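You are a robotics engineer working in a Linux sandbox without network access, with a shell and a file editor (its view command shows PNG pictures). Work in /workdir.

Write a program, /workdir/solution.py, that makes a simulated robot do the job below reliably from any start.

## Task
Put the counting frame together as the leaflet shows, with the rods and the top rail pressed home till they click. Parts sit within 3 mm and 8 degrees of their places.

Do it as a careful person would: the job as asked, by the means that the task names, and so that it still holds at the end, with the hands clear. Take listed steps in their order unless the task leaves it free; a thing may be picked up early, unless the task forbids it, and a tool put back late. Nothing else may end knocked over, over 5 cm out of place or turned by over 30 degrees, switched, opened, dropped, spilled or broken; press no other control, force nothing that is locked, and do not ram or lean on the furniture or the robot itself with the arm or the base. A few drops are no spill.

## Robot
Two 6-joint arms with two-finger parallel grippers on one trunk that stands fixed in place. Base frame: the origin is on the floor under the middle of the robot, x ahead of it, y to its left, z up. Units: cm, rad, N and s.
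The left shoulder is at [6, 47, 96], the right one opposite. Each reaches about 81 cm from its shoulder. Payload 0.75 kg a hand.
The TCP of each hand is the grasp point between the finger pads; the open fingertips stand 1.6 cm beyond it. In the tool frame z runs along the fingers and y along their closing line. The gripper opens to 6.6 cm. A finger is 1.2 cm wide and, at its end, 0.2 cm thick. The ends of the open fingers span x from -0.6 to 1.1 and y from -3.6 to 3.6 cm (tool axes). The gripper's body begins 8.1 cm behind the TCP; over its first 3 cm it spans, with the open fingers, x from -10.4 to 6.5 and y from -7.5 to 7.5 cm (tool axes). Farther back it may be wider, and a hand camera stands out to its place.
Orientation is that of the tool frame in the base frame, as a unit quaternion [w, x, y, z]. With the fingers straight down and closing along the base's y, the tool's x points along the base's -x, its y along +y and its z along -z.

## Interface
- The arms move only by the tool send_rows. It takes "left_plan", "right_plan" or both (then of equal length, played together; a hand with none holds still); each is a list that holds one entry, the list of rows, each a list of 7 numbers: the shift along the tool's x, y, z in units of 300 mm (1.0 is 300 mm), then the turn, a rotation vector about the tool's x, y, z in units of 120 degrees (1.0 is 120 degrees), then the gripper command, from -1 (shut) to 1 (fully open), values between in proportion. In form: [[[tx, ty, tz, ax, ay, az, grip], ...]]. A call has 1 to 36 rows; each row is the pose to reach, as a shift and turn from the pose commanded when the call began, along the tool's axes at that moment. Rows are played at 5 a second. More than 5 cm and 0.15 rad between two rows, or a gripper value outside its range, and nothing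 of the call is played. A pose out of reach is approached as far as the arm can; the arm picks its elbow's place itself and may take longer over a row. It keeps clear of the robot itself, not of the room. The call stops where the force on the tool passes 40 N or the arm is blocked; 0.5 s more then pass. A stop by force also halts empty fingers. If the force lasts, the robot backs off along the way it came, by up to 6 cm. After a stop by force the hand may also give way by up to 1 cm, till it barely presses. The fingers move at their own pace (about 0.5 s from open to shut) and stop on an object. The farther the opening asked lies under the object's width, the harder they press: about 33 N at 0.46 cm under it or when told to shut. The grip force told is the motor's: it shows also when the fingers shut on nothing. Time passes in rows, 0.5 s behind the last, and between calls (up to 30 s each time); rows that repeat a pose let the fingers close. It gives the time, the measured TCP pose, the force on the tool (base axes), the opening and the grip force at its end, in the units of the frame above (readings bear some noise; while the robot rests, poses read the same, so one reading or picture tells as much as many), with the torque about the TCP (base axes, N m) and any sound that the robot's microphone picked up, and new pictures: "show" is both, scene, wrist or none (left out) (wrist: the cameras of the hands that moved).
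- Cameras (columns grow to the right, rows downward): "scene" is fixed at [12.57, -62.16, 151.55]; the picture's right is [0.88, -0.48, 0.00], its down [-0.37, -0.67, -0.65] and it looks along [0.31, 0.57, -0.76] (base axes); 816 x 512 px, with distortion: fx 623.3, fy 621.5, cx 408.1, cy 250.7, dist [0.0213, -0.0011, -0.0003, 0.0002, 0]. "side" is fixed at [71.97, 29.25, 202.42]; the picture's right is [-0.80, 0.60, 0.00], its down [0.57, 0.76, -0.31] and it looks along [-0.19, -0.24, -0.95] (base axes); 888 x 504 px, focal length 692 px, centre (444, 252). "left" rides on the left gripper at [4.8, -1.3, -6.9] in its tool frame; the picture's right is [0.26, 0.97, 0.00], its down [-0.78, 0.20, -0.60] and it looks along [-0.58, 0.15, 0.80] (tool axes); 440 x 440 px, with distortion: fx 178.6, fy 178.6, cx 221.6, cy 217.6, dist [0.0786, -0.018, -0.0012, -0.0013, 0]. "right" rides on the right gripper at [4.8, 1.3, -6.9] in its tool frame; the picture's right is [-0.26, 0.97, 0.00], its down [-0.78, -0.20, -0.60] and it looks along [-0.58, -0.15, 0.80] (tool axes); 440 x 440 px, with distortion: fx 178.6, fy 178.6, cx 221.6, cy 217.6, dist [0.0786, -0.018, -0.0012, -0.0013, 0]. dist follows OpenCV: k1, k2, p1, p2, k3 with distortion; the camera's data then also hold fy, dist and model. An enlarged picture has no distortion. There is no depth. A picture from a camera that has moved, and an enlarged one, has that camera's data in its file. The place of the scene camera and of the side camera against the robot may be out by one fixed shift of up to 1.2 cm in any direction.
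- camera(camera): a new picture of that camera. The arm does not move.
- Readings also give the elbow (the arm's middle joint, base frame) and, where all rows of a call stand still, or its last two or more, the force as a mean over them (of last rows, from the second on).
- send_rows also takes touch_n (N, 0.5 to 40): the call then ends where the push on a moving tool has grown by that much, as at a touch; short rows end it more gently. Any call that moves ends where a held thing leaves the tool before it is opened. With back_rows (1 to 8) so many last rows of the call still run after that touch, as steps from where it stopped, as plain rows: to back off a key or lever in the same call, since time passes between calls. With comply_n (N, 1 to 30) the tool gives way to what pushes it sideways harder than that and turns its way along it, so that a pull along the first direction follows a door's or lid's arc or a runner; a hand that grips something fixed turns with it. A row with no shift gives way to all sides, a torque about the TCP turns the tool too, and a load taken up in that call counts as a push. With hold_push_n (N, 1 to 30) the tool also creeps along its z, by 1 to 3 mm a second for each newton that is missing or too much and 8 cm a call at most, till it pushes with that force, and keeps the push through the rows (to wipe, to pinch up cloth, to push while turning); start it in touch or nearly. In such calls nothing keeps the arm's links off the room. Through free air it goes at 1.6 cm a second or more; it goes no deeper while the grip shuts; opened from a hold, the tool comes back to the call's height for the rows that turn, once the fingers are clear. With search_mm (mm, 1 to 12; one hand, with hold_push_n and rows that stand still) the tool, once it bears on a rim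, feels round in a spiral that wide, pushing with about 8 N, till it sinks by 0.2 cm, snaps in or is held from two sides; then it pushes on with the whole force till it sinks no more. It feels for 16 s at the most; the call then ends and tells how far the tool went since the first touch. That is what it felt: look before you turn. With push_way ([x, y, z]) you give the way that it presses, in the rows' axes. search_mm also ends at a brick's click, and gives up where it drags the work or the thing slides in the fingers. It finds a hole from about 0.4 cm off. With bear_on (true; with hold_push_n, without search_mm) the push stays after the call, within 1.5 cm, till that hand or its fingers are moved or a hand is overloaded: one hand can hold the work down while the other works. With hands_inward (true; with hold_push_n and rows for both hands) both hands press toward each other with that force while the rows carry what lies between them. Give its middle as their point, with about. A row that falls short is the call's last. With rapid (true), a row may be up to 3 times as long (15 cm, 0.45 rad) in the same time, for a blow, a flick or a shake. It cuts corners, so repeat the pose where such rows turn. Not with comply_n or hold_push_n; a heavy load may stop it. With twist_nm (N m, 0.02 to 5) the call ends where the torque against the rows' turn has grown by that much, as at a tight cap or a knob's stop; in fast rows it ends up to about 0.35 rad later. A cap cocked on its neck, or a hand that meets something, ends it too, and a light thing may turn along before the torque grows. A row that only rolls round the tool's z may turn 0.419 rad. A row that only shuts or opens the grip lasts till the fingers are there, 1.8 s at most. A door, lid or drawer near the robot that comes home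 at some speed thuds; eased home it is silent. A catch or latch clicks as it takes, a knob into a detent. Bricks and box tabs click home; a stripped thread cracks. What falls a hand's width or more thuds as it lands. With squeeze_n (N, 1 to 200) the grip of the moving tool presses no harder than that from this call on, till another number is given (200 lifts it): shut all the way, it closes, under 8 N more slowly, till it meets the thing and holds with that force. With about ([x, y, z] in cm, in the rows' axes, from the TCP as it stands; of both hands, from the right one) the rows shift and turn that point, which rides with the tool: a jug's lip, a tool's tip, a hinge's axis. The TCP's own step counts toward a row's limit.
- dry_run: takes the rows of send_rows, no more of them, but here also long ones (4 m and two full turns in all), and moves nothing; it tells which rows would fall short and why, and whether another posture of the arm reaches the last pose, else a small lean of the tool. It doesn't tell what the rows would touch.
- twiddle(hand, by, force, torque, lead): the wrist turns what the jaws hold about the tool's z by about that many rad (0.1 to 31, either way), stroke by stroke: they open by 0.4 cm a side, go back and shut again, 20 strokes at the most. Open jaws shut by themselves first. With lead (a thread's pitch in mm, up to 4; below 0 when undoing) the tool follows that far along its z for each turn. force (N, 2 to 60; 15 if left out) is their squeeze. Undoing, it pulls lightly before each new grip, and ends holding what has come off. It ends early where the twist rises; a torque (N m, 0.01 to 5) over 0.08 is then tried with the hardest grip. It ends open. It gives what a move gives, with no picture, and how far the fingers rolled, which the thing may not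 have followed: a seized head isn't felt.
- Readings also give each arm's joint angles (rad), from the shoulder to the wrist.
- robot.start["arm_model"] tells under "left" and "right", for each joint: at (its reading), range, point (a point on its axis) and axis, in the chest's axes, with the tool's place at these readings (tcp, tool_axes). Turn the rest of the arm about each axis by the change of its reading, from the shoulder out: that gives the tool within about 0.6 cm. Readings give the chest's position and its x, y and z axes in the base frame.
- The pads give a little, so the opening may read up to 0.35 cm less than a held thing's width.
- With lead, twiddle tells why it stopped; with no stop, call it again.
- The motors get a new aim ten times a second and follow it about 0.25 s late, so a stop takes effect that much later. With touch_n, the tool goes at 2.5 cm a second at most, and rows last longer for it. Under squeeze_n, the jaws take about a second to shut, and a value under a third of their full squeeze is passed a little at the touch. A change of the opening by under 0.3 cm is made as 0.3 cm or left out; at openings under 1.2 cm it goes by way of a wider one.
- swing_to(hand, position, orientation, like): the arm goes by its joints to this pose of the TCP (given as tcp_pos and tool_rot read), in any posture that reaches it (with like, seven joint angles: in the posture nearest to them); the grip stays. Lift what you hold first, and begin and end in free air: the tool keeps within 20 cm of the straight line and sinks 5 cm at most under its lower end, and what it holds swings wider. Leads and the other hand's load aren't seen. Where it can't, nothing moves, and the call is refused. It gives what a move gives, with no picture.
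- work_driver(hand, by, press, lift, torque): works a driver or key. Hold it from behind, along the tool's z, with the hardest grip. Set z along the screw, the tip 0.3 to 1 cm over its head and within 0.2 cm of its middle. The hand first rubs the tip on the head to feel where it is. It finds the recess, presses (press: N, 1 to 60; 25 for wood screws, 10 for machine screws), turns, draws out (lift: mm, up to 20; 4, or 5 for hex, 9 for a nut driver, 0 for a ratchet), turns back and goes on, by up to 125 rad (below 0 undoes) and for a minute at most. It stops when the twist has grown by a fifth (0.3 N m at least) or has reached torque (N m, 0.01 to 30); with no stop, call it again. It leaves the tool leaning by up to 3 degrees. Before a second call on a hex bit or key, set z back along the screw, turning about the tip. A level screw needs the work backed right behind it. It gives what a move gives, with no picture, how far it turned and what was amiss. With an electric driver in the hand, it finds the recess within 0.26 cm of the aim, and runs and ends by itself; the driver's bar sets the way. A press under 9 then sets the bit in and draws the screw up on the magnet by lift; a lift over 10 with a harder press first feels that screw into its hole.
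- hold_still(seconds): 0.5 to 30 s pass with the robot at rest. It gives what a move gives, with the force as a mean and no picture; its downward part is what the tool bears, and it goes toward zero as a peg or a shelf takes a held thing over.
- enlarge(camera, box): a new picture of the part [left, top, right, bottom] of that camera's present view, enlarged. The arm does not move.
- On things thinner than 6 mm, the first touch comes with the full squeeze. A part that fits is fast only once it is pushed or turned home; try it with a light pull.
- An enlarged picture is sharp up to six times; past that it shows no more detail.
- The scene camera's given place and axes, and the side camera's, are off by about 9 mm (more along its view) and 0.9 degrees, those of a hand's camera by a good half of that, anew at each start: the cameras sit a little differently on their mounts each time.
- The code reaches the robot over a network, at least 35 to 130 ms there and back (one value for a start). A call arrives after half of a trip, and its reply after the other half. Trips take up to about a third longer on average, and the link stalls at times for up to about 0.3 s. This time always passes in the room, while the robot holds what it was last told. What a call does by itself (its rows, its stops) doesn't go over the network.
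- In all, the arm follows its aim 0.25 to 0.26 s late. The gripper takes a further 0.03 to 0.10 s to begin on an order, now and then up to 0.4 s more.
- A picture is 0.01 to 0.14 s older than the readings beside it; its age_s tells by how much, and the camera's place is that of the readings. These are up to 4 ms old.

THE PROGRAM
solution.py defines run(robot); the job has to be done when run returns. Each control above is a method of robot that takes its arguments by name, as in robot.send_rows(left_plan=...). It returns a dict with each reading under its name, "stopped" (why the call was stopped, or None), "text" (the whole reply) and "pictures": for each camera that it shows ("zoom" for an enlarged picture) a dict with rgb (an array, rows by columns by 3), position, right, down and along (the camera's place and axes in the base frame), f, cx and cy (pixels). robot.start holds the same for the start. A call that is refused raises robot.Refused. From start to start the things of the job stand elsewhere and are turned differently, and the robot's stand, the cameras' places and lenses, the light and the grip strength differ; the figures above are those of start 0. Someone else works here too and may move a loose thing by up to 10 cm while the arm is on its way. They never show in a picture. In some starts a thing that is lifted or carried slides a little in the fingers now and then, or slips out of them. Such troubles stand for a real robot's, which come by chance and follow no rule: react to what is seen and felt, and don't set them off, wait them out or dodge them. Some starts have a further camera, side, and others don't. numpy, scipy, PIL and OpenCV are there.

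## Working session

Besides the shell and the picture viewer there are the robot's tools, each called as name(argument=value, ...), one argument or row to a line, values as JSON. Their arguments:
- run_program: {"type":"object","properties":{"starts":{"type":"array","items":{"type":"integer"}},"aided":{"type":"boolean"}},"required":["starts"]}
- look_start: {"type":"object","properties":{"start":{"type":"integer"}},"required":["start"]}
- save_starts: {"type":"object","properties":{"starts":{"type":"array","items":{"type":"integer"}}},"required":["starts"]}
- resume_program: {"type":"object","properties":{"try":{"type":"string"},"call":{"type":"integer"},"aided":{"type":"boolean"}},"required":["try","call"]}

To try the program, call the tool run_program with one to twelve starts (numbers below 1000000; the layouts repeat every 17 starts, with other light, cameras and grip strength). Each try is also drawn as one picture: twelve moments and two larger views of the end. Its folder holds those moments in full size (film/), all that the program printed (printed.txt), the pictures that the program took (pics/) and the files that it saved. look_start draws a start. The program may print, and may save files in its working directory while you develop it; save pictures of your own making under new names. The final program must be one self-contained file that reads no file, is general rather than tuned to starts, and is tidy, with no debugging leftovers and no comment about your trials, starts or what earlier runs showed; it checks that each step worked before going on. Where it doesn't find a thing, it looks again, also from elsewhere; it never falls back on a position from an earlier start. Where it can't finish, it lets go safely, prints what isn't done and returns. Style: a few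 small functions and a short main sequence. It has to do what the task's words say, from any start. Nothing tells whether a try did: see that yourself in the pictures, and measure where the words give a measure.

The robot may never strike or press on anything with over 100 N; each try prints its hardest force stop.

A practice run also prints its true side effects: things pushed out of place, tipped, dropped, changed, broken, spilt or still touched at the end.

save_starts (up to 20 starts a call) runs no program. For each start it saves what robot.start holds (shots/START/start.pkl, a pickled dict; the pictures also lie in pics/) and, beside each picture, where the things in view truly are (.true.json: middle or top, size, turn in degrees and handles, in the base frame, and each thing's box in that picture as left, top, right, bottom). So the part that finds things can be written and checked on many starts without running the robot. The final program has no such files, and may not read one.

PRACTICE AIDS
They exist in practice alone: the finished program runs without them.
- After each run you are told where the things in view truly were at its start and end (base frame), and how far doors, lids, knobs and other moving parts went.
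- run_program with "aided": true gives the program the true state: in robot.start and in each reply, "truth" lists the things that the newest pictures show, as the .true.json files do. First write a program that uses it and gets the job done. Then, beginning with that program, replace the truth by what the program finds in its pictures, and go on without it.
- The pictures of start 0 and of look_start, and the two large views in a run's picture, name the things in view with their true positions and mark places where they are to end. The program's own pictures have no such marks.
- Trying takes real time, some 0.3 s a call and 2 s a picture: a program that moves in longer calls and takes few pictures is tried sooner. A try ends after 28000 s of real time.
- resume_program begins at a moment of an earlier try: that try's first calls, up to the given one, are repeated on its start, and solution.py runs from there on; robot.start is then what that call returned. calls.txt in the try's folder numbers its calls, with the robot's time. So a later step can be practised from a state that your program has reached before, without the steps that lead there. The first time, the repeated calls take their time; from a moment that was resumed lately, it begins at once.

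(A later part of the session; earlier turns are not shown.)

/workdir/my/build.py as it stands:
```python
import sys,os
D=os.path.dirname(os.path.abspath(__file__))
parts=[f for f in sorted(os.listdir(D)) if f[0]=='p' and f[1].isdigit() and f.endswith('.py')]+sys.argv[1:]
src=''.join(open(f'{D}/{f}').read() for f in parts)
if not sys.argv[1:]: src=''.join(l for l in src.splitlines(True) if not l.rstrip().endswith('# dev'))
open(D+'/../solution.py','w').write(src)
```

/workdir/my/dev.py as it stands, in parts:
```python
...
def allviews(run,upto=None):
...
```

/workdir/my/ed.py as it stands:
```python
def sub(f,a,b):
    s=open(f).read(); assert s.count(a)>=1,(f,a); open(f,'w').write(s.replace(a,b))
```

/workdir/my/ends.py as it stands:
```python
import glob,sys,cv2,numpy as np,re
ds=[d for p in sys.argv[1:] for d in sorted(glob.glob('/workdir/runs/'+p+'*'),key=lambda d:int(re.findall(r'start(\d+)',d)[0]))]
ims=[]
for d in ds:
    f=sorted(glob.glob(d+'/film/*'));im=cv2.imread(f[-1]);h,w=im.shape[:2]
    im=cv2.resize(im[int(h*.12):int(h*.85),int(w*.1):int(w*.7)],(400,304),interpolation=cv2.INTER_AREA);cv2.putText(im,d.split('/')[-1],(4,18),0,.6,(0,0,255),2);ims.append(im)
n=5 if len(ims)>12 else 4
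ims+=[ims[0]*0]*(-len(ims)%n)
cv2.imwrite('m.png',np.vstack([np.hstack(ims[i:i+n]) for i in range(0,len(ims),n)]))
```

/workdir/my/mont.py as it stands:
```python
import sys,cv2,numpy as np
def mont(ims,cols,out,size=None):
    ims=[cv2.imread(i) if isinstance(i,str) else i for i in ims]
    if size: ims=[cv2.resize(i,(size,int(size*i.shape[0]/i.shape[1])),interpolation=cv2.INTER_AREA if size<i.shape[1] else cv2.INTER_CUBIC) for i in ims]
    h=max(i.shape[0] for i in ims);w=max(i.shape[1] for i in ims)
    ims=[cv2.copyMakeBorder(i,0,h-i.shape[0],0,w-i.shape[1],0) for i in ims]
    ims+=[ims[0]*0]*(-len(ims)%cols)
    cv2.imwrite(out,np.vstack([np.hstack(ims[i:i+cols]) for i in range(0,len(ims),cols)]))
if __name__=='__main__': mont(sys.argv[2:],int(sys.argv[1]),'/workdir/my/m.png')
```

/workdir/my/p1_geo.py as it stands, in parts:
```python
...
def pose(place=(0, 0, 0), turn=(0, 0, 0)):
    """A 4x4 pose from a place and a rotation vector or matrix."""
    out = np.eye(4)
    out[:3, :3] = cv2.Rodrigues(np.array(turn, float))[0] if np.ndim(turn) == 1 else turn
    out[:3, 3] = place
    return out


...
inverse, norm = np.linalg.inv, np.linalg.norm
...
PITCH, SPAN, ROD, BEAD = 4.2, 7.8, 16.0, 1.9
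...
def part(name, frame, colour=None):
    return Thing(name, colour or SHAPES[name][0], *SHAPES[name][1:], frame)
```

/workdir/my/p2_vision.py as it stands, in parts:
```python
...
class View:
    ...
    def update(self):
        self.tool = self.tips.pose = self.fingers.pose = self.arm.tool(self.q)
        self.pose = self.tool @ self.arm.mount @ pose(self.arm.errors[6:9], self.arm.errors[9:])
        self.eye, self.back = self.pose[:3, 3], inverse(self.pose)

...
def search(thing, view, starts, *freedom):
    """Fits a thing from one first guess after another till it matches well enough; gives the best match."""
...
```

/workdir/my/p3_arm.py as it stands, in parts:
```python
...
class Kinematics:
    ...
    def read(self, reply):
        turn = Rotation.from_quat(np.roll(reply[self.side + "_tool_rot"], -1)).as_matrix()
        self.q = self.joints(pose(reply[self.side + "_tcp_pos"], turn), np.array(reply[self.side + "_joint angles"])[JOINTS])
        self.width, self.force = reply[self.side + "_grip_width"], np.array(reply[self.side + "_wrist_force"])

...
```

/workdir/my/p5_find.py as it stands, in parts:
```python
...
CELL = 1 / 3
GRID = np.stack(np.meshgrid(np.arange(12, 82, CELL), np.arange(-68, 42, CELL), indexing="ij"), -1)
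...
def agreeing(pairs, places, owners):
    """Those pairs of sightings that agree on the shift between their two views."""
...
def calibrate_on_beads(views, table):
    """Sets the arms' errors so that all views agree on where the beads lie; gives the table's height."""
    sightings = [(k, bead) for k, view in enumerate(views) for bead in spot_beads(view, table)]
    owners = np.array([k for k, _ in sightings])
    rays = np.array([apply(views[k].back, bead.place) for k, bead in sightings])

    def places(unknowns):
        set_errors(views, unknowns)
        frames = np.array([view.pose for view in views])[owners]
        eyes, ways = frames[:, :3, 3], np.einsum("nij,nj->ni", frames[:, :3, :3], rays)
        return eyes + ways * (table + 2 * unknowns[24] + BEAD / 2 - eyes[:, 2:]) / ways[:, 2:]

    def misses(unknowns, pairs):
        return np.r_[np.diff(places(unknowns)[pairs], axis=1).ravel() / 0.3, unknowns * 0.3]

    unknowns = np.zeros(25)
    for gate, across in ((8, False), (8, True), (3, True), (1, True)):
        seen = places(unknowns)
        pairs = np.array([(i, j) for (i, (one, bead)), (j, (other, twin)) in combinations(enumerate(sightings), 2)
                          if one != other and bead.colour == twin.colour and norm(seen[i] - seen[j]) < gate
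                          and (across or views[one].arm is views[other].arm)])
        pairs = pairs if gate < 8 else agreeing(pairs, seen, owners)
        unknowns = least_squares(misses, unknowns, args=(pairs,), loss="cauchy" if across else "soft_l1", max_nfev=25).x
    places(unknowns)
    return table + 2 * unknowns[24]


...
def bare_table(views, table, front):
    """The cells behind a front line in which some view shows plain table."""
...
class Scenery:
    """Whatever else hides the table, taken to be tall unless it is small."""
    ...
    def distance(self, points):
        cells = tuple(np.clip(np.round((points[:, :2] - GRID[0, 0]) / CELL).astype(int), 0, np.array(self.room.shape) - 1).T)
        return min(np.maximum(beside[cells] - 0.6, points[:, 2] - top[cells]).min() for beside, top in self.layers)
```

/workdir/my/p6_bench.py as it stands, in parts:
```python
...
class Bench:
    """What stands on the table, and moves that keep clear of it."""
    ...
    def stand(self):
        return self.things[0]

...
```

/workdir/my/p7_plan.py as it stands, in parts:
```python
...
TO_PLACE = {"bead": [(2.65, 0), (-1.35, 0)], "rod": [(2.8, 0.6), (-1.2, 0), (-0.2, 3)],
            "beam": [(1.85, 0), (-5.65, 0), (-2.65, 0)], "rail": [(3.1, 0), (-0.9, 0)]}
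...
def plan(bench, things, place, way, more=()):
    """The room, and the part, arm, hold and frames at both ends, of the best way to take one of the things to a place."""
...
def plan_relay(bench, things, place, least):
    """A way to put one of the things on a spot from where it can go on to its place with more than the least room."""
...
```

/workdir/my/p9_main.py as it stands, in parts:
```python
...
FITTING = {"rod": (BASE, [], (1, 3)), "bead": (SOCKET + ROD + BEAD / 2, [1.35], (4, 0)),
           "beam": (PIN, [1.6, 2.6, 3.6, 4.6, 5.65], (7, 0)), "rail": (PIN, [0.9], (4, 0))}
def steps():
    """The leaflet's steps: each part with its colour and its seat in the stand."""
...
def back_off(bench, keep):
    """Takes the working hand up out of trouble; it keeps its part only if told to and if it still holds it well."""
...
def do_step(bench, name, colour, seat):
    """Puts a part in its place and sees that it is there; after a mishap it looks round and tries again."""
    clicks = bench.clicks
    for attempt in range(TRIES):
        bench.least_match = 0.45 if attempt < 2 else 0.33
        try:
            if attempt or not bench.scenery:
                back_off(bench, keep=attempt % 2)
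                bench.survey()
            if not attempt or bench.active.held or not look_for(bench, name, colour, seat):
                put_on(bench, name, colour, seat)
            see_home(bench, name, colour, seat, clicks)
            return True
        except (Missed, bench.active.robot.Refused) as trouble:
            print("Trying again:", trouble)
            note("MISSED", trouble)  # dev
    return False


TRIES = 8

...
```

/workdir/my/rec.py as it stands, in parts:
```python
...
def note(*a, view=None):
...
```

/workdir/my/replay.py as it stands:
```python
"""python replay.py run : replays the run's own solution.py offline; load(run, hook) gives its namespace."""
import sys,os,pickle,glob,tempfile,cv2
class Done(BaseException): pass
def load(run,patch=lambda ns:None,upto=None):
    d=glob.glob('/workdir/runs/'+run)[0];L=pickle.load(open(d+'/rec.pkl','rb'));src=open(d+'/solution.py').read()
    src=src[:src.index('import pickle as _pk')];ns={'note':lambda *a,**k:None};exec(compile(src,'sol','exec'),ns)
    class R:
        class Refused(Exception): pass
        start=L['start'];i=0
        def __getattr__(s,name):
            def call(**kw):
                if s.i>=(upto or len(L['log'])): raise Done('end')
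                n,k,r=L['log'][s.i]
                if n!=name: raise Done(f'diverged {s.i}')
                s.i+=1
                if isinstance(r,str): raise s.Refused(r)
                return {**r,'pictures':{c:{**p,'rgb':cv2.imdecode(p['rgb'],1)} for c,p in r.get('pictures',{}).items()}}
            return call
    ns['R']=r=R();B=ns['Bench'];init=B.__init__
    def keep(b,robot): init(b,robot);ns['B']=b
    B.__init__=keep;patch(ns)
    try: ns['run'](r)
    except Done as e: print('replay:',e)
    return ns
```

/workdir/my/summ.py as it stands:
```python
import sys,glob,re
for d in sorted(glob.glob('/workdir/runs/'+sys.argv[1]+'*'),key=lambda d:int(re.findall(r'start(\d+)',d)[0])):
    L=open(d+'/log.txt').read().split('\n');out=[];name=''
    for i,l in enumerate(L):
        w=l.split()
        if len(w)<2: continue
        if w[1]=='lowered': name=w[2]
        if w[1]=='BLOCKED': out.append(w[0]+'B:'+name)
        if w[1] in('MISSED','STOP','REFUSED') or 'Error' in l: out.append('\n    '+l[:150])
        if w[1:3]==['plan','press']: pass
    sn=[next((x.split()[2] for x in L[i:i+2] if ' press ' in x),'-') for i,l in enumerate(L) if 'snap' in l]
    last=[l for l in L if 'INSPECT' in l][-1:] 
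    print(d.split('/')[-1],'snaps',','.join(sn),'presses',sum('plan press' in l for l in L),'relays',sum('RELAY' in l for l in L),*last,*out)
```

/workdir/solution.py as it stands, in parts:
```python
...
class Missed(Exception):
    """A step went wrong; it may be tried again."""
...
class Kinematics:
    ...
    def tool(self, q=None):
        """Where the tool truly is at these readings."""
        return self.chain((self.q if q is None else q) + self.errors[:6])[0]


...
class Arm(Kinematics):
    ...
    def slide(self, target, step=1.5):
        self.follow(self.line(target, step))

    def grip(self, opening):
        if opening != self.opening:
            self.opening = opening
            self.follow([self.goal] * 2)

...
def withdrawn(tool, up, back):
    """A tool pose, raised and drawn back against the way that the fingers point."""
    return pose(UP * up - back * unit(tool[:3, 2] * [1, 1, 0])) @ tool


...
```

```bash
cd /workdir/my; python summ.py 025 | cut -c1-150; grep -B8 -A3 "STOP" ../runs/025_start138/log.txt | cut -c1-130
```

```text
025_start131 snaps 14,30,22,18 presses 4 relays 0 [767] INSPECT rail 0.85 [ 0.01 -0.   -0.01  0.   -0.18 -0.  ] v209 [149]B:rod 
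    [288] MISSED the bead isn't where it was
025_start132 snaps 3,26,26,18 presses 4 relays 3 [723] INSPECT rail 0.79 [-0.01 -0.   -0.01  0.   -0.2   0.  ] v207
025_start133 snaps 14,14,26,14 presses 4 relays 1 [722] INSPECT rail 0.84 [ 0.01  0.   -0.04 -0.    0.06  0.  ] v201
025_start134 snaps 3,26,22,18 presses 4 relays 0 [771] INSPECT rail 0.85 [ 0.01 -0.   -0.03 -0.   -0.01  0.  ] v209 [96]B:rod 
    [371] MISSED the bead isn't where it was
025_start135 snaps 18,14,14,18 presses 4 relays 4 [825] INSPECT rail 0.89 [ 0.01  0.02 -0.06  0.    0.05 -0.  ] v221 
    [195] MISSED the bead isn't where it was [794]B:rail
025_start136 snaps 30,26,30,10 presses 4 relays 7 [842] INSPECT rail 0.83 [ 0.   -0.   -0.04  0.   -0.26  0.  ] v219
025_start137 snaps 30,26,18,18 presses 4 relays 0 [771] INSPECT rail 0.85 [-0.    0.02 -0.05  0.    0.2  -0.  ] v209 
    [264] MISSED the bead isn't where it was [607]B:beam
025_start138 snaps 18,18,22,14 presses 4 relays 3 [815] INSPECT rail 0.87 [-0.02  0.03 -0.06 -0.   -0.22  0.  ] v215 
    [728] STOP stopped in row 4 (right hand): the held thing left the tool; the commanded pose is now the measured one 
    [728] MISSED the right arm stopped: stopped in row 4 (right hand): the held thing left the tool; the commanded pose is now the measured one
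025_start139 snaps 18,18,26,22 presses 4 relays 7 [821] INSPECT rail 0.84 [ 0.    0.01 -0.05  0.    0.12  0.  ] v219
025_start140 snaps 22,30,14,14 presses 4 relays 1 [742] INSPECT rail 0.85 [-0.01  0.01 -0.04  0.   -0.08 -0.  ] v210 
    [397] MISSED the bead isn't where it was
025_start141 snaps 26,26,26,10 presses 4 relays 5 [835] INSPECT rail 0.87 [-0.01  0.01  0.01 -0.   -0.19 -0.  ] v220 
    [291] MISSED the bead isn't where it was
025_start142 snaps 14,26,26,14 presses 4 relays 0 [710] INSPECT rail 0.87 [-0.    0.02 -0.06 -0.   -0.23  0.  ] v198
[718] INSPECT bead 0.79 [ 0.07  0.02 -0.02  0.    0.    0.  ] v195
[718] PLAN rail None 0.96
[718]   with right 0.96 [32.7   3.07 73.34] pitch 42 az 85 78
[721] sight rail 0.77 [ 0.12 -0.14 -0.2 ] v196
[722] come_down [0.19 0.13 0.18]
[723] come_down [-0.08 -0.05 -0.03]
[724] sight rail 0.72 [ 0.05  0.02 -0.01] v197
[725] at grasp [ 0.01 -0.13 -0.03  0.01 -0.   -0.  ]
[728] STOP stopped in row 4 (right hand): the held thing left the tool; the commanded pose is now the measured one
[728] MISSED the right arm stopped: stopped in row 4 (right hand): the held thing left the tool; the commanded pose is now the mea
[763]    try stand [52.15 -5.19] 0.37 [52.12 -5.15 73.34]
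[763] FOUND stand 0.37
```

```bash
cd /workdir/my; python - <<'E'
import pickle,glob,re,numpy as np
for run,i in(('025_start138',728),('024_start127',538),('020_start1',504)):
    L=pickle.load(open(f'../runs/{run}/rec.pkl','rb'))['log']
    for n,k,r in L[i-4:i]:
        s='right' if 'right_plan' in k else 'left'
        print(run,n,len(k.get(s+'_plan',[[]])[0]),r.get(s+'_tcp_pos'),r.get(s+'_grip_width'),r.get(s+'_grip_force'),r.get(s+'_wrist_force'))
# widths of all bar grips
for d in sorted(glob.glob('../runs/025*')):
    print(d[-3:],[ (w.split()[2],w.split()[-2]) for a,w in zip(open(d+'/log.txt').read().split('\n'),open(d+'/log.txt').read().split('\n')[1:]) if 'at grasp' in a and re.search('held (beam|rail)',w)])
E
python - <<'E'
from mont import mont
R='/workdir/runs/'
mont([R+'025_start138/v/197.jpg',R+'024_start127/v/152.jpg',R+'020_start1/v/146.jpg'],3,'/workdir/my/m.png',520)
E
```

```text
025_start138 send_rows 4 [31.08, -2.95, 74.08] 4.19 0.0 [-5.5, -6.8, 8.8]
025_start138 send_rows 2 [31.11, -2.91, 74.08] 2.51 32.4 [-5.3, -6.7, 5.8]
025_start138 send_rows 2 [30.88, -3.06, 74.08] 2.51 32.7 [5.1, 7.8, -9.9]
025_start138 send_rows 4 [31.04, -3.21, 77.8] 0.0 25.9 [-1.5, -3.5, 0.5]
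024_start127 send_rows 4 [37.8, -14.8, 75.38] 4.2 0.1 [-5.9, -5.0, 6.6]
024_start127 send_rows 2 [37.86, -14.79, 75.34] 2.49 30.9 [-7.7, -4.8, 5.3]
024_start127 send_rows 2 [37.54, -14.79, 75.44] 2.49 30.9 [8.1, 3.7, -10.2]
024_start127 send_rows 4 [37.02, -14.93, 79.18] 0.0 21.5 [-0.1, -0.4, -1.0]
020_start1 camera 0 None None None None
020_start1 send_rows 4 [37.68, 1.0, 74.82] 4.16 0.1 [-8.9, 9.8, 7.2]
020_start1 send_rows 2 [37.83, 0.89, 74.82] 2.49 33.3 [-10.8, 9.6, 7.5]
020_start1 send_rows 6 [37.74, 1.07, 79.12] 0.0 25.8 [-5.5, 4.9, 0.6]
131 [('beam', '2.48'), ('rail', '2.51')]
132 [('beam', '2.48'), ('rail', '2.51')]
133 [('beam', '2.48'), ('rail', '2.52'), ('rail', '2.51')]
134 [('beam', '2.48'), ('rail', '2.51')]
135 [('beam', '2.48'), ('rail', '2.5')]
136 [('beam', '2.48'), ('beam', '2.48'), ('rail', '2.51')]
137 [('beam', '2.48'), ('rail', '2.5')]
138 [('beam', '2.5'), ('rail', '2.51')]
139 [('beam', '2.48'), ('rail', '2.52')]
140 [('beam', '2.5'), ('rail', '2.52')]
141 [('beam', '2.5'), ('beam', '2.5'), ('rail', '2.5')]
142 [('beam', '2.5'), ('rail', '2.5')]
```

View /workdir/my/m.png

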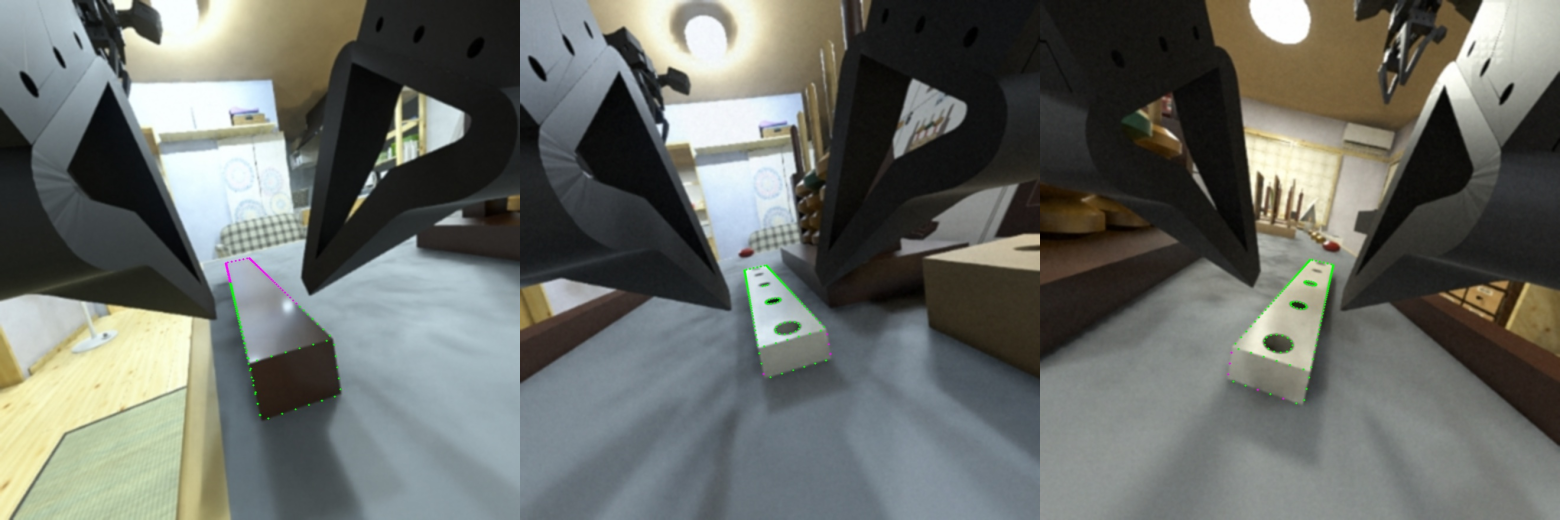

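```bash
cd /workdir/my
python - <<'E'
import glob,re,pickle,numpy as np
for d in sorted(glob.glob('../runs/02[0-5]*')):
    L=open(d+'/log.txt').read().split('\n')
    for i,l in enumerate(L):
        if "MISSED the bead isn't where" in l:
            C=pickle.load(open(d+'/rec.pkl','rb'))['cal'];P=np.array([p[:2,3] for n,c,p in C['things'] if n=='bead']);S=C['things'][0][2][:2,3]
            g=lambda s:np.array(re.findall(r'\[([^\]]*)\]',s)[1].split()[:2],float)
            W=[g(x) for x in L[:i] if ' with ' in x or 'RELAY' in x][-1]
            later=[g(x) for x,y in zip(L[i:],L[i-1:]) if (' with ' in x and 'PLAN bead' in y) or ('RELAY' in x and 'PLAN bead' in y)]
            new=[p for p in later if np.linalg.norm(P-p,axis=1).min()>1.3]
            print(d[8:],W.round(1),'->',[(p.round(1),round(float(np.linalg.norm(p-W)),1),round(float(np.linalg.norm(P-p,axis=1).min()),1)) for p in new[:1]],'stand',S.round(),'nth',sum('at grasp' in x for x in L[:i]))
E
cat t_cover.py | head -30
```

```text
020_start12 [38.1 13.3] -> [(array([41.1,  6.6]), 7.3, 7.3)] stand [54. -1.] nth 7
023_start105 [42.  4.] -> [(array([37. , 10.4]), 8.1, 2.5)] stand [57. -9.] nth 14
023_start13 [30.8  9.5] -> [(array([32.3,  2.1]), 7.6, 7.2)] stand [ 53. -16.] nth 9
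024_start128 [35.2 -2.5] -> [(array([37.5, -9.1]), 7.1, 7.1)] stand [47. -9.] nth 7
024_start129 [ 40.1 -39.2] -> [(array([ 34.7, -37.9]), 5.6, 5.6)] stand [ 49. -16.] nth 5
024_start130 [38.  26.7] -> [(array([28.8, 25. ]), 9.4, 4.2)] stand [48. -3.] nth 8
025_start131 [30.3 25.3] -> [(array([32.1, 20.1]), 5.5, 5.5)] stand [54. -1.] nth 6
025_start134 [48.1 25.6] -> [(array([52.6, 31.8]), 7.7, 4.1)] stand [55. -0.] nth 9
025_start135 [ 40.9 -24.8] -> [(array([ 44.1, -33.4]), 9.2, 6.6)] stand [55. -5.] nth 4
025_start137 [ 42.8 -21. ] -> [(array([ 34.6, -17.6]), 8.8, 2.9)] stand [49. -6.] nth 6
025_start140 [50.9  6. ] -> [(array([44.1,  5.1]), 6.9, 4.5)] stand [ 48. -17.] nth 11
025_start141 [46.1  3.5] -> [(array([41.8,  7.4]), 5.8, 4.8)] stand [58. -6.] nth 7
from replay import *
import numpy as np
def patch(ns):
    def note(*a,view=None):
        if view is None: return
        t=ns['locate'].traces[0];m=t.matches()
        P=t.project(t.points);from scipy.spatial import cKDTree
        w=np.minimum(cKDTree(P).query(P,3)[0][:,1:].mean(1),4)
        print(ns['R'].i,a[0],a[1],'%.2f'%a[2],'n',len(m),'cover %.2f %.2f'%((m>.06).mean(),(m>.06)@w/w.sum()),'sqrt %.2f'%(np.sqrt(m)@w/w.sum()))
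    ns['note']=note
load(sys.argv[1],patch,int(sys.argv[2]))
```

```bash
cd /workdir/my; cat > t_mc.py <<'E'
from dev import *
import dev
def bench(run):
    R,arms,V=allviews(run,33);V=V[:14];C=pickle.load(open(R.dir+'/rec.pkl','rb'))['cal']
    for s,a in arms.items(): a.errors,a.white=C['err'][s],C['white'][s]
    for v in V: v.update()
    B=Bench(R);B.arms=[arms['right'],arms['left']];B.active=B.arms[0];B.table=C['table'];B.things=[part(a,c,b) for a,b,c in C['things']]
    B.bare=bare_table(V,B.table,min(t.place[0] for t in B.things));B.scenery=Scenery(B.bare,B.table,B.things)
    return B,V
def feasible(B,bead,k):
    place=B.stand.pose@pose([k*PITCH,0,FITTING['bead'][0]])
    room,ch=plan(B,[bead],place,TO_PLACE['bead'])
    if room>=0.4: return 'direct',room
    if plan_relay(B,[bead],place,room+0.2): return 'relay',room
    return ('tight' if room>=-0.55 else 'NONE'),room
if __name__=='__main__':
  rng=np.random.default_rng(int(sys.argv[1]))
  for run in sys.argv[2:]:
    B,V=bench(run);all_=B.things;beads=[t for t in all_ if t.name=='bead'];out=[];n=0
    fixed=[t for t in all_ if t.name not in('bead','rod')]
    for name,c,seat in steps()[:12]:
        t=part(name,B.stand.pose@seat,c);t.seat,t.base=seat,B.stand;fixed.append(t)
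    while n<20:
        b=beads[rng.integers(15)]
        if b.colour!='yellow': continue
        a=rng.uniform(0,6.283);p=b.place+rng.uniform(5,10)*np.array([np.cos(a),np.sin(a),0]);m=part('bead',pose(p),'yellow')
        cell=tuple(np.round((p[:2]-GRID[0,0])/CELL).astype(int))
        if min(cell)<0 or cell[0]>=GRID.shape[0] or cell[1]>=GRID.shape[1] or B.scenery.room[cell]<1.0: continue
        others=fixed+[t for t in beads if t.colour!='yellow']
        if min(t.distance(m.points) for t in others)<1.0: continue
        n+=1;B.things=others+[m];r,room=feasible(B,m,-1)
        if r not in('direct','relay'): out.append((r,round(float(room),1),p[:2].round().tolist(),min((round(float(t.distance(m.points)),1),t.name) for t in others),round(float(B.scenery.room[cell]),1)))
    print(run,B.stand.place[:2].round(),out,flush=True)
E
(timeout 570 python t_mc.py 1 024_start119 024_start120 024_start121 024_start122 024_start123 024_start124 024_start125 024_start126 024_start127 > /tmp/mc1.txt 2>&1 & timeout 570 python t_mc.py 2 024_start128 024_start129 024_start130 025_start131 025_start132 025_start133 025_start134 025_start135 > /tmp/mc2.txt 2>&1; wait); cat /tmp/mc1.txt /tmp/mc2.txt
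```

```text
024_start119 [57. -9.] [('NONE', -inf, [70.0, 8.0], (3.0, 'bead'), 1.7), ('NONE', -inf, [73.0, 18.0], (3.0, 'bead'), 5.0)]
024_start120 [49. -6.] []
024_start121 [52. -5.] [('tight', 0.2, [48.0, -35.0], (2.2, 'holder'), 5.0)]
024_start122 [57. -9.] [('NONE', -inf, [74.0, 16.0], (3.0, 'bead'), 7.0), ('NONE', -inf, [73.0, 14.0], (3.0, 'bead'), 7.8), ('NONE', -inf, [74.0, 17.0], (3.0, 'bead'), 6.0)]
024_start123 [ 48. -17.] []
Traceback (most recent call last):
  File "/workdir/my/t_mc.py", line 24, in <module>
    b=beads[rng.integers(15)]
      ~~~~~^^^^^^^^^^^^^^^^^^
IndexError: list index out of range
024_start128 [47. -9.] [('tight', 0.2, [68.0, 12.0], (3.0, 'bead'), 3.7)]
024_start129 [ 49. -16.] []
024_start130 [48. -3.] [('tight', 0.1, [53.0, -25.0], (3.0, 'bead'), 1.3), ('tight', -0.4, [52.0, -27.0], (1.3, 'holder'), 3.3)]
025_start131 [54. -1.] []
025_start132 [ 53. -16.] []
025_start133 [43. -9.] [('tight', 0.2, [58.0, 10.0], (3.0, 'bead'), 1.9)]
025_start134 [55. -0.] []
025_start135 [55. -5.] [('NONE', -inf, [73.0, 17.0], (3.0, 'bead'), 1.5)]
```

```bash
cd /workdir/my; python - <<'E'
from ed import sub
sub('p9_main.py',"back_off(bench, keep=attempt % 2)","back_off(bench, keep=attempt % 2 or name == \"rod\")")
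sub('p5_find.py',"""        pairs = pairs if gate < 8 else agreeing(pairs, seen, owners)
""","""        pairs = agreeing(pairs, seen, owners) if gate == 8 and len(pairs) else pairs
        if len(pairs) < 20:
            raise Missed("the views don't agree on the beads")
""")
sub('p5_find.py',"""    owners = np.array([k for k, _ in sightings])
""","""    if not sightings:
        raise Missed("no beads are in view")
    owners = np.array([k for k, _ in sightings])
""")
E
cat > x_fault.py <<'E'

ONLY=[0,1,2,3,4,5,15,19]
_engage=engage;_carry=carry;_cnt={}
def engage(bench,arm,mouth):
    n=arm.held.name;_cnt[n]=_cnt.get(n,0)+1
    if n=='bead' and _cnt[n]<=2 or n=='beam' and _cnt[n]<=2 or n=='rail' or n=='rod' and _cnt[n] in(2,3):
        raise Missed('injected')
    return _engage(bench,arm,mouth)
def carry(bench,arm,mouth):
    if arm.held.name=='bead':
        _cnt['c']=_cnt.get('c',0)+1
        if _cnt['c']==4:
            arm.slide(withdrawn(arm.tool(),12,0));arm.grip(4.5);arm.grip(0);note('DROPPED')
    return _carry(bench,arm,mouth)
E
python build.py x_fault.py rec.py; sed -i 's/^TRIES = 8$/TRIES = 4/' ../solution.py
```

```text
(no output)
```

run_program(
  starts=[143,144,147],
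  aided=true,
)

```text
start 143: the program ran to its end; ended at 1329 s after 735 calls; force stops 0; side effects: none; picture: runs/026_start143/film.png
truly, at the start (base frame, cm): counting frame stand middle [53.5, -4.9, 81.6], turned -92.0 degrees; yellow counting bead middle [34.2, -2.8, 73.9], turned 26.0 degrees; yellow counting bead middle [40.6, -34.4, 73.9], turned -163.0 degrees; yellow counting bead middle [53.3, 10.6, 73.9], turned -13.0 degrees; yellow counting bead middle [41.2, 17.1, 73.9], turned -5.0 degrees; red counting bead middle [66.6, 12.3, 73.9], turned 84.0 degrees; yellow counting bead middle [47.7, -30.3, 73.9], turned 75.0 degrees; yellow counting bead middle [35.0, 23.2, 73.9], turned 117.0 degrees; yellow counting bead middle [40.0, 10.6, 73.9], turned 85.0 degrees; green counting bead middle [38.7, -41.2, 73.9], turned 115.0 degrees; red counting bead middle [53.9, -41.2, 73.9], turned -97.0 degrees; yellow counting bead middle [41.2, 4.7, 73.9], turned -58.0 degrees; yellow counting bead middle [33.2, 10.5, 73.9], turned 129.0 degrees; yellow counting bead middle [47.4, -23.9, 73.9], turned -2.0 degrees; yellow counting bead middle [31.6, -35.4, 73.9], turned 38.0 degrees; red counting bead middle [58.9, 18.9, 73.9], turned 160.0 degrees
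truly, at the end (base frame, cm): counting frame stand middle [53.4, -4.9, 81.6], turned -92.0 degrees; yellow counting bead middle [34.2, -2.8, 73.9], turned 26.0 degrees; yellow counting bead middle [53.5, -0.6, 76.3], turned -148.0 degrees; yellow counting bead middle [53.3, 10.6, 73.9], turned -13.0 degrees; yellow counting bead middle [41.2, 17.1, 73.9], turned -5.0 degrees; red counting bead middle [66.6, 12.3, 73.9], turned 84.0 degrees; yellow counting bead middle [53.2, -9.1, 76.3], turned 107.0 degrees; yellow counting bead middle [35.0, 23.2, 73.9], turned 117.0 degrees; yellow counting bead middle [40.0, 10.6, 73.9], turned 85.0 degrees; green counting bead middle [38.7, -41.2, 73.9], turned 115.0 degrees; red counting bead middle [53.9, -41.2, 73.9], turned -97.0 degrees; yellow counting bead middle [41.2, 4.7, 73.9], turned -58.0 degrees; yellow counting bead middle [33.2, 10.5, 73.9], turned 129.0 degrees; yellow counting bead middle [47.4, -23.9, 73.9], turned -2.0 degrees; yellow counting bead middle [53.4, -4.8, 76.3], turned 24.0 degrees; red counting bead middle [58.9, 18.9, 73.9], turned 160.0 degrees
Trying again: injected
Trying again: injected
Trying again: injected
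Trying again: injected
Trying again: the bead has slipped
Trying again: injected
Trying again: injected
Trying again: injected
Trying again: injected
Trying again: injected
Trying again: injected
Not done: rail

start 144: the program ran to its end; ended at 1387 s after 786 calls; force stops 0; side effects: none; picture: runs/026_start144/film.png
truly, at the start (base frame, cm): counting frame stand middle [45.1, -3.0, 81.6], turned -91.0 degrees; yellow counting bead middle [47.0, 13.1, 73.9], turned -12.0 degrees; yellow counting bead middle [31.4, -13.4, 73.9], turned 69.0 degrees; yellow counting bead middle [37.5, 18.1, 73.9], turned -174.0 degrees; yellow counting bead middle [56.5, 24.0, 73.9], turned 78.0 degrees; red counting bead middle [36.9, 25.3, 73.9], turned -153.0 degrees; yellow counting bead middle [38.1, -26.9, 73.9], turned 56.0 degrees; yellow counting bead middle [23.0, 10.4, 73.9], turned -11.0 degrees; yellow counting bead middle [30.2, 18.1, 73.9], turned 124.0 degrees; green counting bead middle [29.1, -26.8, 73.9], turned -1.0 degrees; red counting bead middle [22.7, -17.4, 73.9], turned 140.0 degrees; yellow counting bead middle [29.2, 8.7, 73.9], turned 170.0 degrees; yellow counting bead middle [23.6, 19.3, 73.9], turned -74.0 degrees; yellow counting bead middle [44.5, -36.3, 73.9], turned -83.0 degrees; yellow counting bead middle [23.4, -27.8, 73.9], turned 10.0 degrees; red counting bead middle [25.2, 26.4, 73.9], turned -94.0 degrees
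truly, at the end (base frame, cm): counting frame stand middle [45.0, -2.9, 81.6], turned -92.0 degrees; yellow counting bead middle [47.0, 13.1, 73.9], turned -12.0 degrees; yellow counting bead middle [45.0, -3.0, 76.3], turned 82.0 degrees; yellow counting bead middle [37.5, 18.1, 73.9], turned -174.0 degrees; yellow counting bead middle [56.5, 24.0, 73.9], turned 78.0 degrees; red counting bead middle [36.9, 25.3, 73.9], turned -153.0 degrees; yellow counting bead middle [44.8, -7.1, 76.3], turned 151.0 degrees; yellow counting bead middle [23.0, 10.4, 73.9], turned -11.0 degrees; yellow counting bead middle [30.2, 18.1, 73.9], turned 124.0 degrees; green counting bead middle [29.1, -26.8, 73.9], turned -1.0 degrees; red counting bead middle [22.7, -17.4, 73.9], turned 140.0 degrees; yellow counting bead middle [29.2, 8.7, 73.9], turned 170.0 degrees; yellow counting bead middle [23.6, 19.3, 73.9], turned -74.0 degrees; yellow counting bead middle [45.2, 1.3, 76.3], turned 23.0 degrees; yellow counting bead middle [23.4, -27.8, 73.9], turned 10.0 degrees; red counting bead middle [25.2, 26.4, 73.9], turned -94.0 degrees
Trying again: injected
Trying again: injected
Trying again: injected
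Trying again: injected
Trying again: the bead has slipped
Trying again: injected
Trying again: injected
Trying again: injected
Trying again: injected
Trying again: injected
Trying again: injected
Not done: rail

start 147: the program ran to its end; ended at 1290 s after 732 calls; force stops 0; side effects: none; picture: runs/026_start147/film.png
truly, at the start (base frame, cm): counting frame stand middle [48.0, -2.1, 81.6], turned -86.0 degrees; yellow counting bead middle [46.8, 23.7, 73.9], turned 99.0 degrees; yellow counting bead middle [30.6, -32.9, 73.9], turned -32.0 degrees; yellow counting bead middle [50.6, 14.2, 73.9], turned -69.0 degrees; yellow counting bead middle [34.4, 15.5, 73.9], turned -158.0 degrees; red counting bead middle [27.6, 12.2, 73.9], turned -105.0 degrees; yellow counting bead middle [38.8, -35.4, 73.9], turned -46.0 degrees; yellow counting bead middle [37.3, 27.0, 73.9], turned -31.0 degrees; yellow counting bead middle [30.7, 5.8, 73.9], turned 12.0 degrees; green counting bead middle [28.0, -24.7, 73.9], turned 28.0 degrees; red counting bead middle [38.9, -28.1, 73.9], turned 73.0 degrees; yellow counting bead middle [42.6, 15.9, 73.9], turned 52.0 degrees; yellow counting bead middle [27.0, 21.2, 73.9], turned 83.0 degrees; yellow counting bead middle [37.5, -17.7, 73.9], turned 136.0 degrees; yellow counting bead middle [49.8, -18.0, 73.9], turned 100.0 degrees; red counting bead middle [64.4, 19.3, 73.9], turned -51.0 degrees
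truly, at the end (base frame, cm): counting frame stand middle [48.0, -2.1, 81.6], turned -86.0 degrees; yellow counting bead middle [46.8, 23.7, 73.9], turned 99.0 degrees; yellow counting bead middle [48.3, -6.3, 76.3], turned 78.0 degrees; yellow counting bead middle [50.6, 14.2, 73.9], turned -69.0 degrees; yellow counting bead middle [34.4, 15.5, 73.9], turned -158.0 degrees; red counting bead middle [27.6, 12.2, 73.9], turned -105.0 degrees; yellow counting bead middle [47.7, 2.1, 76.3], turned 46.0 degrees; yellow counting bead middle [37.3, 27.0, 73.9], turned -31.0 degrees; yellow counting bead middle [48.0, -2.2, 76.3], turned 3.0 degrees; green counting bead middle [28.0, -24.7, 73.9], turned 28.0 degrees; red counting bead middle [38.9, -28.1, 73.9], turned 73.0 degrees; yellow counting bead middle [42.6, 15.9, 73.9], turned 52.0 degrees; yellow counting bead middle [27.0, 21.2, 73.9], turned 83.0 degrees; yellow counting bead middle [35.0, -5.0, 73.9], turned 83.0 degrees; yellow counting bead middle [49.8, -18.0, 73.9], turned 100.0 degrees; red counting bead middle [64.4, 19.3, 73.9], turned -51.0 degrees
Trying again: injected
Trying again: injected
Trying again: injected
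Trying again: injected
Trying again: the bead has slipped
Trying again: injected
Trying again: injected
Trying again: injected
Trying again: injected
Trying again: injected
Trying again: injected
Not done: rail
```

```bash
cd /workdir/my; python summ.py 026 | cut -c1-150 | grep -v injected; python ends.py 026; grep -h -E "FOUND (beam|rail|holder)" ../runs/026_start143/log.txt | tail -9
```

```text
026_start143 snaps 18,14,22 presses 3 relays 0 [681] INSPECT rail 0.29 [-0.01 -0.   -0.1  -0.    1.1   0.  ] v114 
    [370] MISSED the bead has slipped 
026_start144 snaps 10,10,22 presses 3 relays 2 [726] INSPECT rail 0.31 [-0.    0.   -0.13  0.   -0.82 -0.  ] v122 
    [365] MISSED the bead has slipped 
026_start147 snaps 22,10,14 presses 3 relays 0 [674] INSPECT rail 0.31 [-0.01  0.01 -0.24  0.   -9.05  0.  ] v110 
    [365] MISSED the bead has slipped 
[516] FOUND holder 0.53 [ 55.14 -27.15  72.88]
[516] FOUND rail 0.5 [ 35.13 -18.51  72.88]
[555] FOUND holder 0.53 [ 55.13 -27.14  72.88]
[555] FOUND beam 0.55 [44.   -8.85 72.88]
[555] FOUND rail 0.63 [ 35.14 -18.51  72.88]
[636] FOUND holder 0.49 [ 55.14 -27.15  72.88]
[675] FOUND holder 0.51 [ 55.14 -27.16  72.88]
[675] FOUND rail 0.55 [40.96 -9.21 72.88]
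[725] FOUND holder 0.53 [ 55.14 -27.14  72.88]
```

View /workdir/my/m.png

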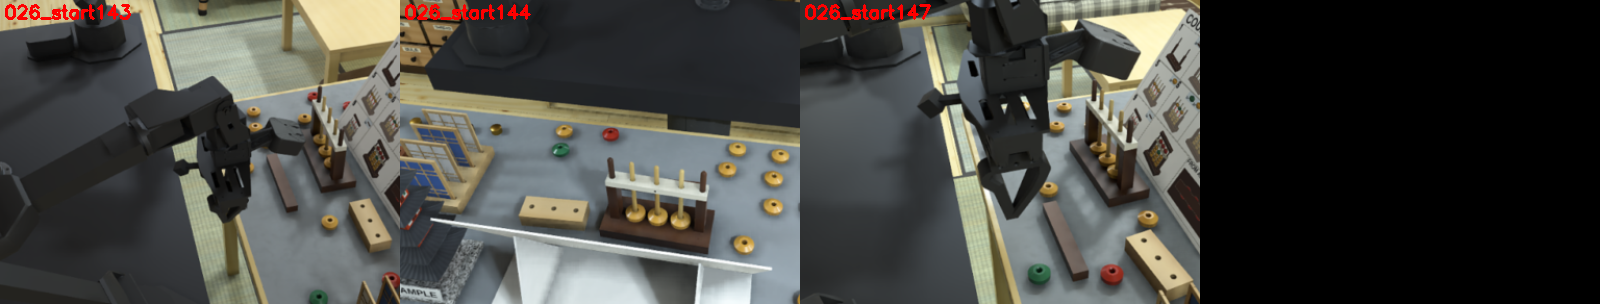

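```bash
cd /workdir/my; tail -22 ../runs/026_start144/log.txt | cut -c1-120; ls ../runs/026_start144/film; python - <<'E'
import glob
from mont import mont
f=sorted(glob.glob('/workdir/runs/026_start144/film/*'))
mont(f[-4:],2,'/workdir/my/m.png',700)
E
```

```text
[773]    try stand [ 45.67 -13.67] 0.08 [ 46.8  -14.46  72.71]
[773]    try stand [28.   24.33] 0.04 [28.26 23.23 72.71]
[773]    try stand [ 46.33 -17.33] 0.11 [ 47.33 -18.04  72.71]
[773]    try stand [ 51.33 -47.67] 0.1 [ 52.25 -49.45  72.71]
[773]    try stand [69.33 -0.67] 0.07 [70.04 -1.78 72.71]
[773]    try stand [ 62.67 -19.67] 0.08 [ 64.98 -19.72  72.71]
[773]    try stand [ 52.67 -60.  ] 0.09 [ 54.61 -60.2   72.71]
[773]    try stand [ 51.33 -13.33] 0.08 [ 51.39 -12.49  72.71]
[773]    try stand [ 72.67 -43.33] 0.09 [ 69.94 -42.18  72.71]
[773] FOUND stand 0.28
[773]    try holder [ 46.96 -22.11] 0.51 [ 46.94 -22.12  72.71]
[773] FOUND holder 0.51 [ 46.94 -22.12  72.71]
[773] FOUND beads y0.63 y0.60 r0.81 y0.78 r0.63 y0.57 y0.61 y0.67 g0.82 y0.60 r0.11 y0.50 r0.46
[773] FOUND rod 0.03
[773] FOUND rod 0.03
[773] FOUND rod 0.04
[773] survey 22 72.71 [45.99 -2.59 72.71]
[773] carry 0.95
[775] MISSED injected
[780] come_down [ 0.21 -0.17  0.17]
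[781] come_down [-0.08  0.08 -0.17]
[782] come_down [ 0.09  0.06 -0.09]
00_0s.png
01_39s.png
02_106s.png
03_154s.png
04_223s.png
05_321s.png
06_506s.png
07_696s.png
08_908s.png
09_1065s.png
10_1248s.png
11_1387s.png
```

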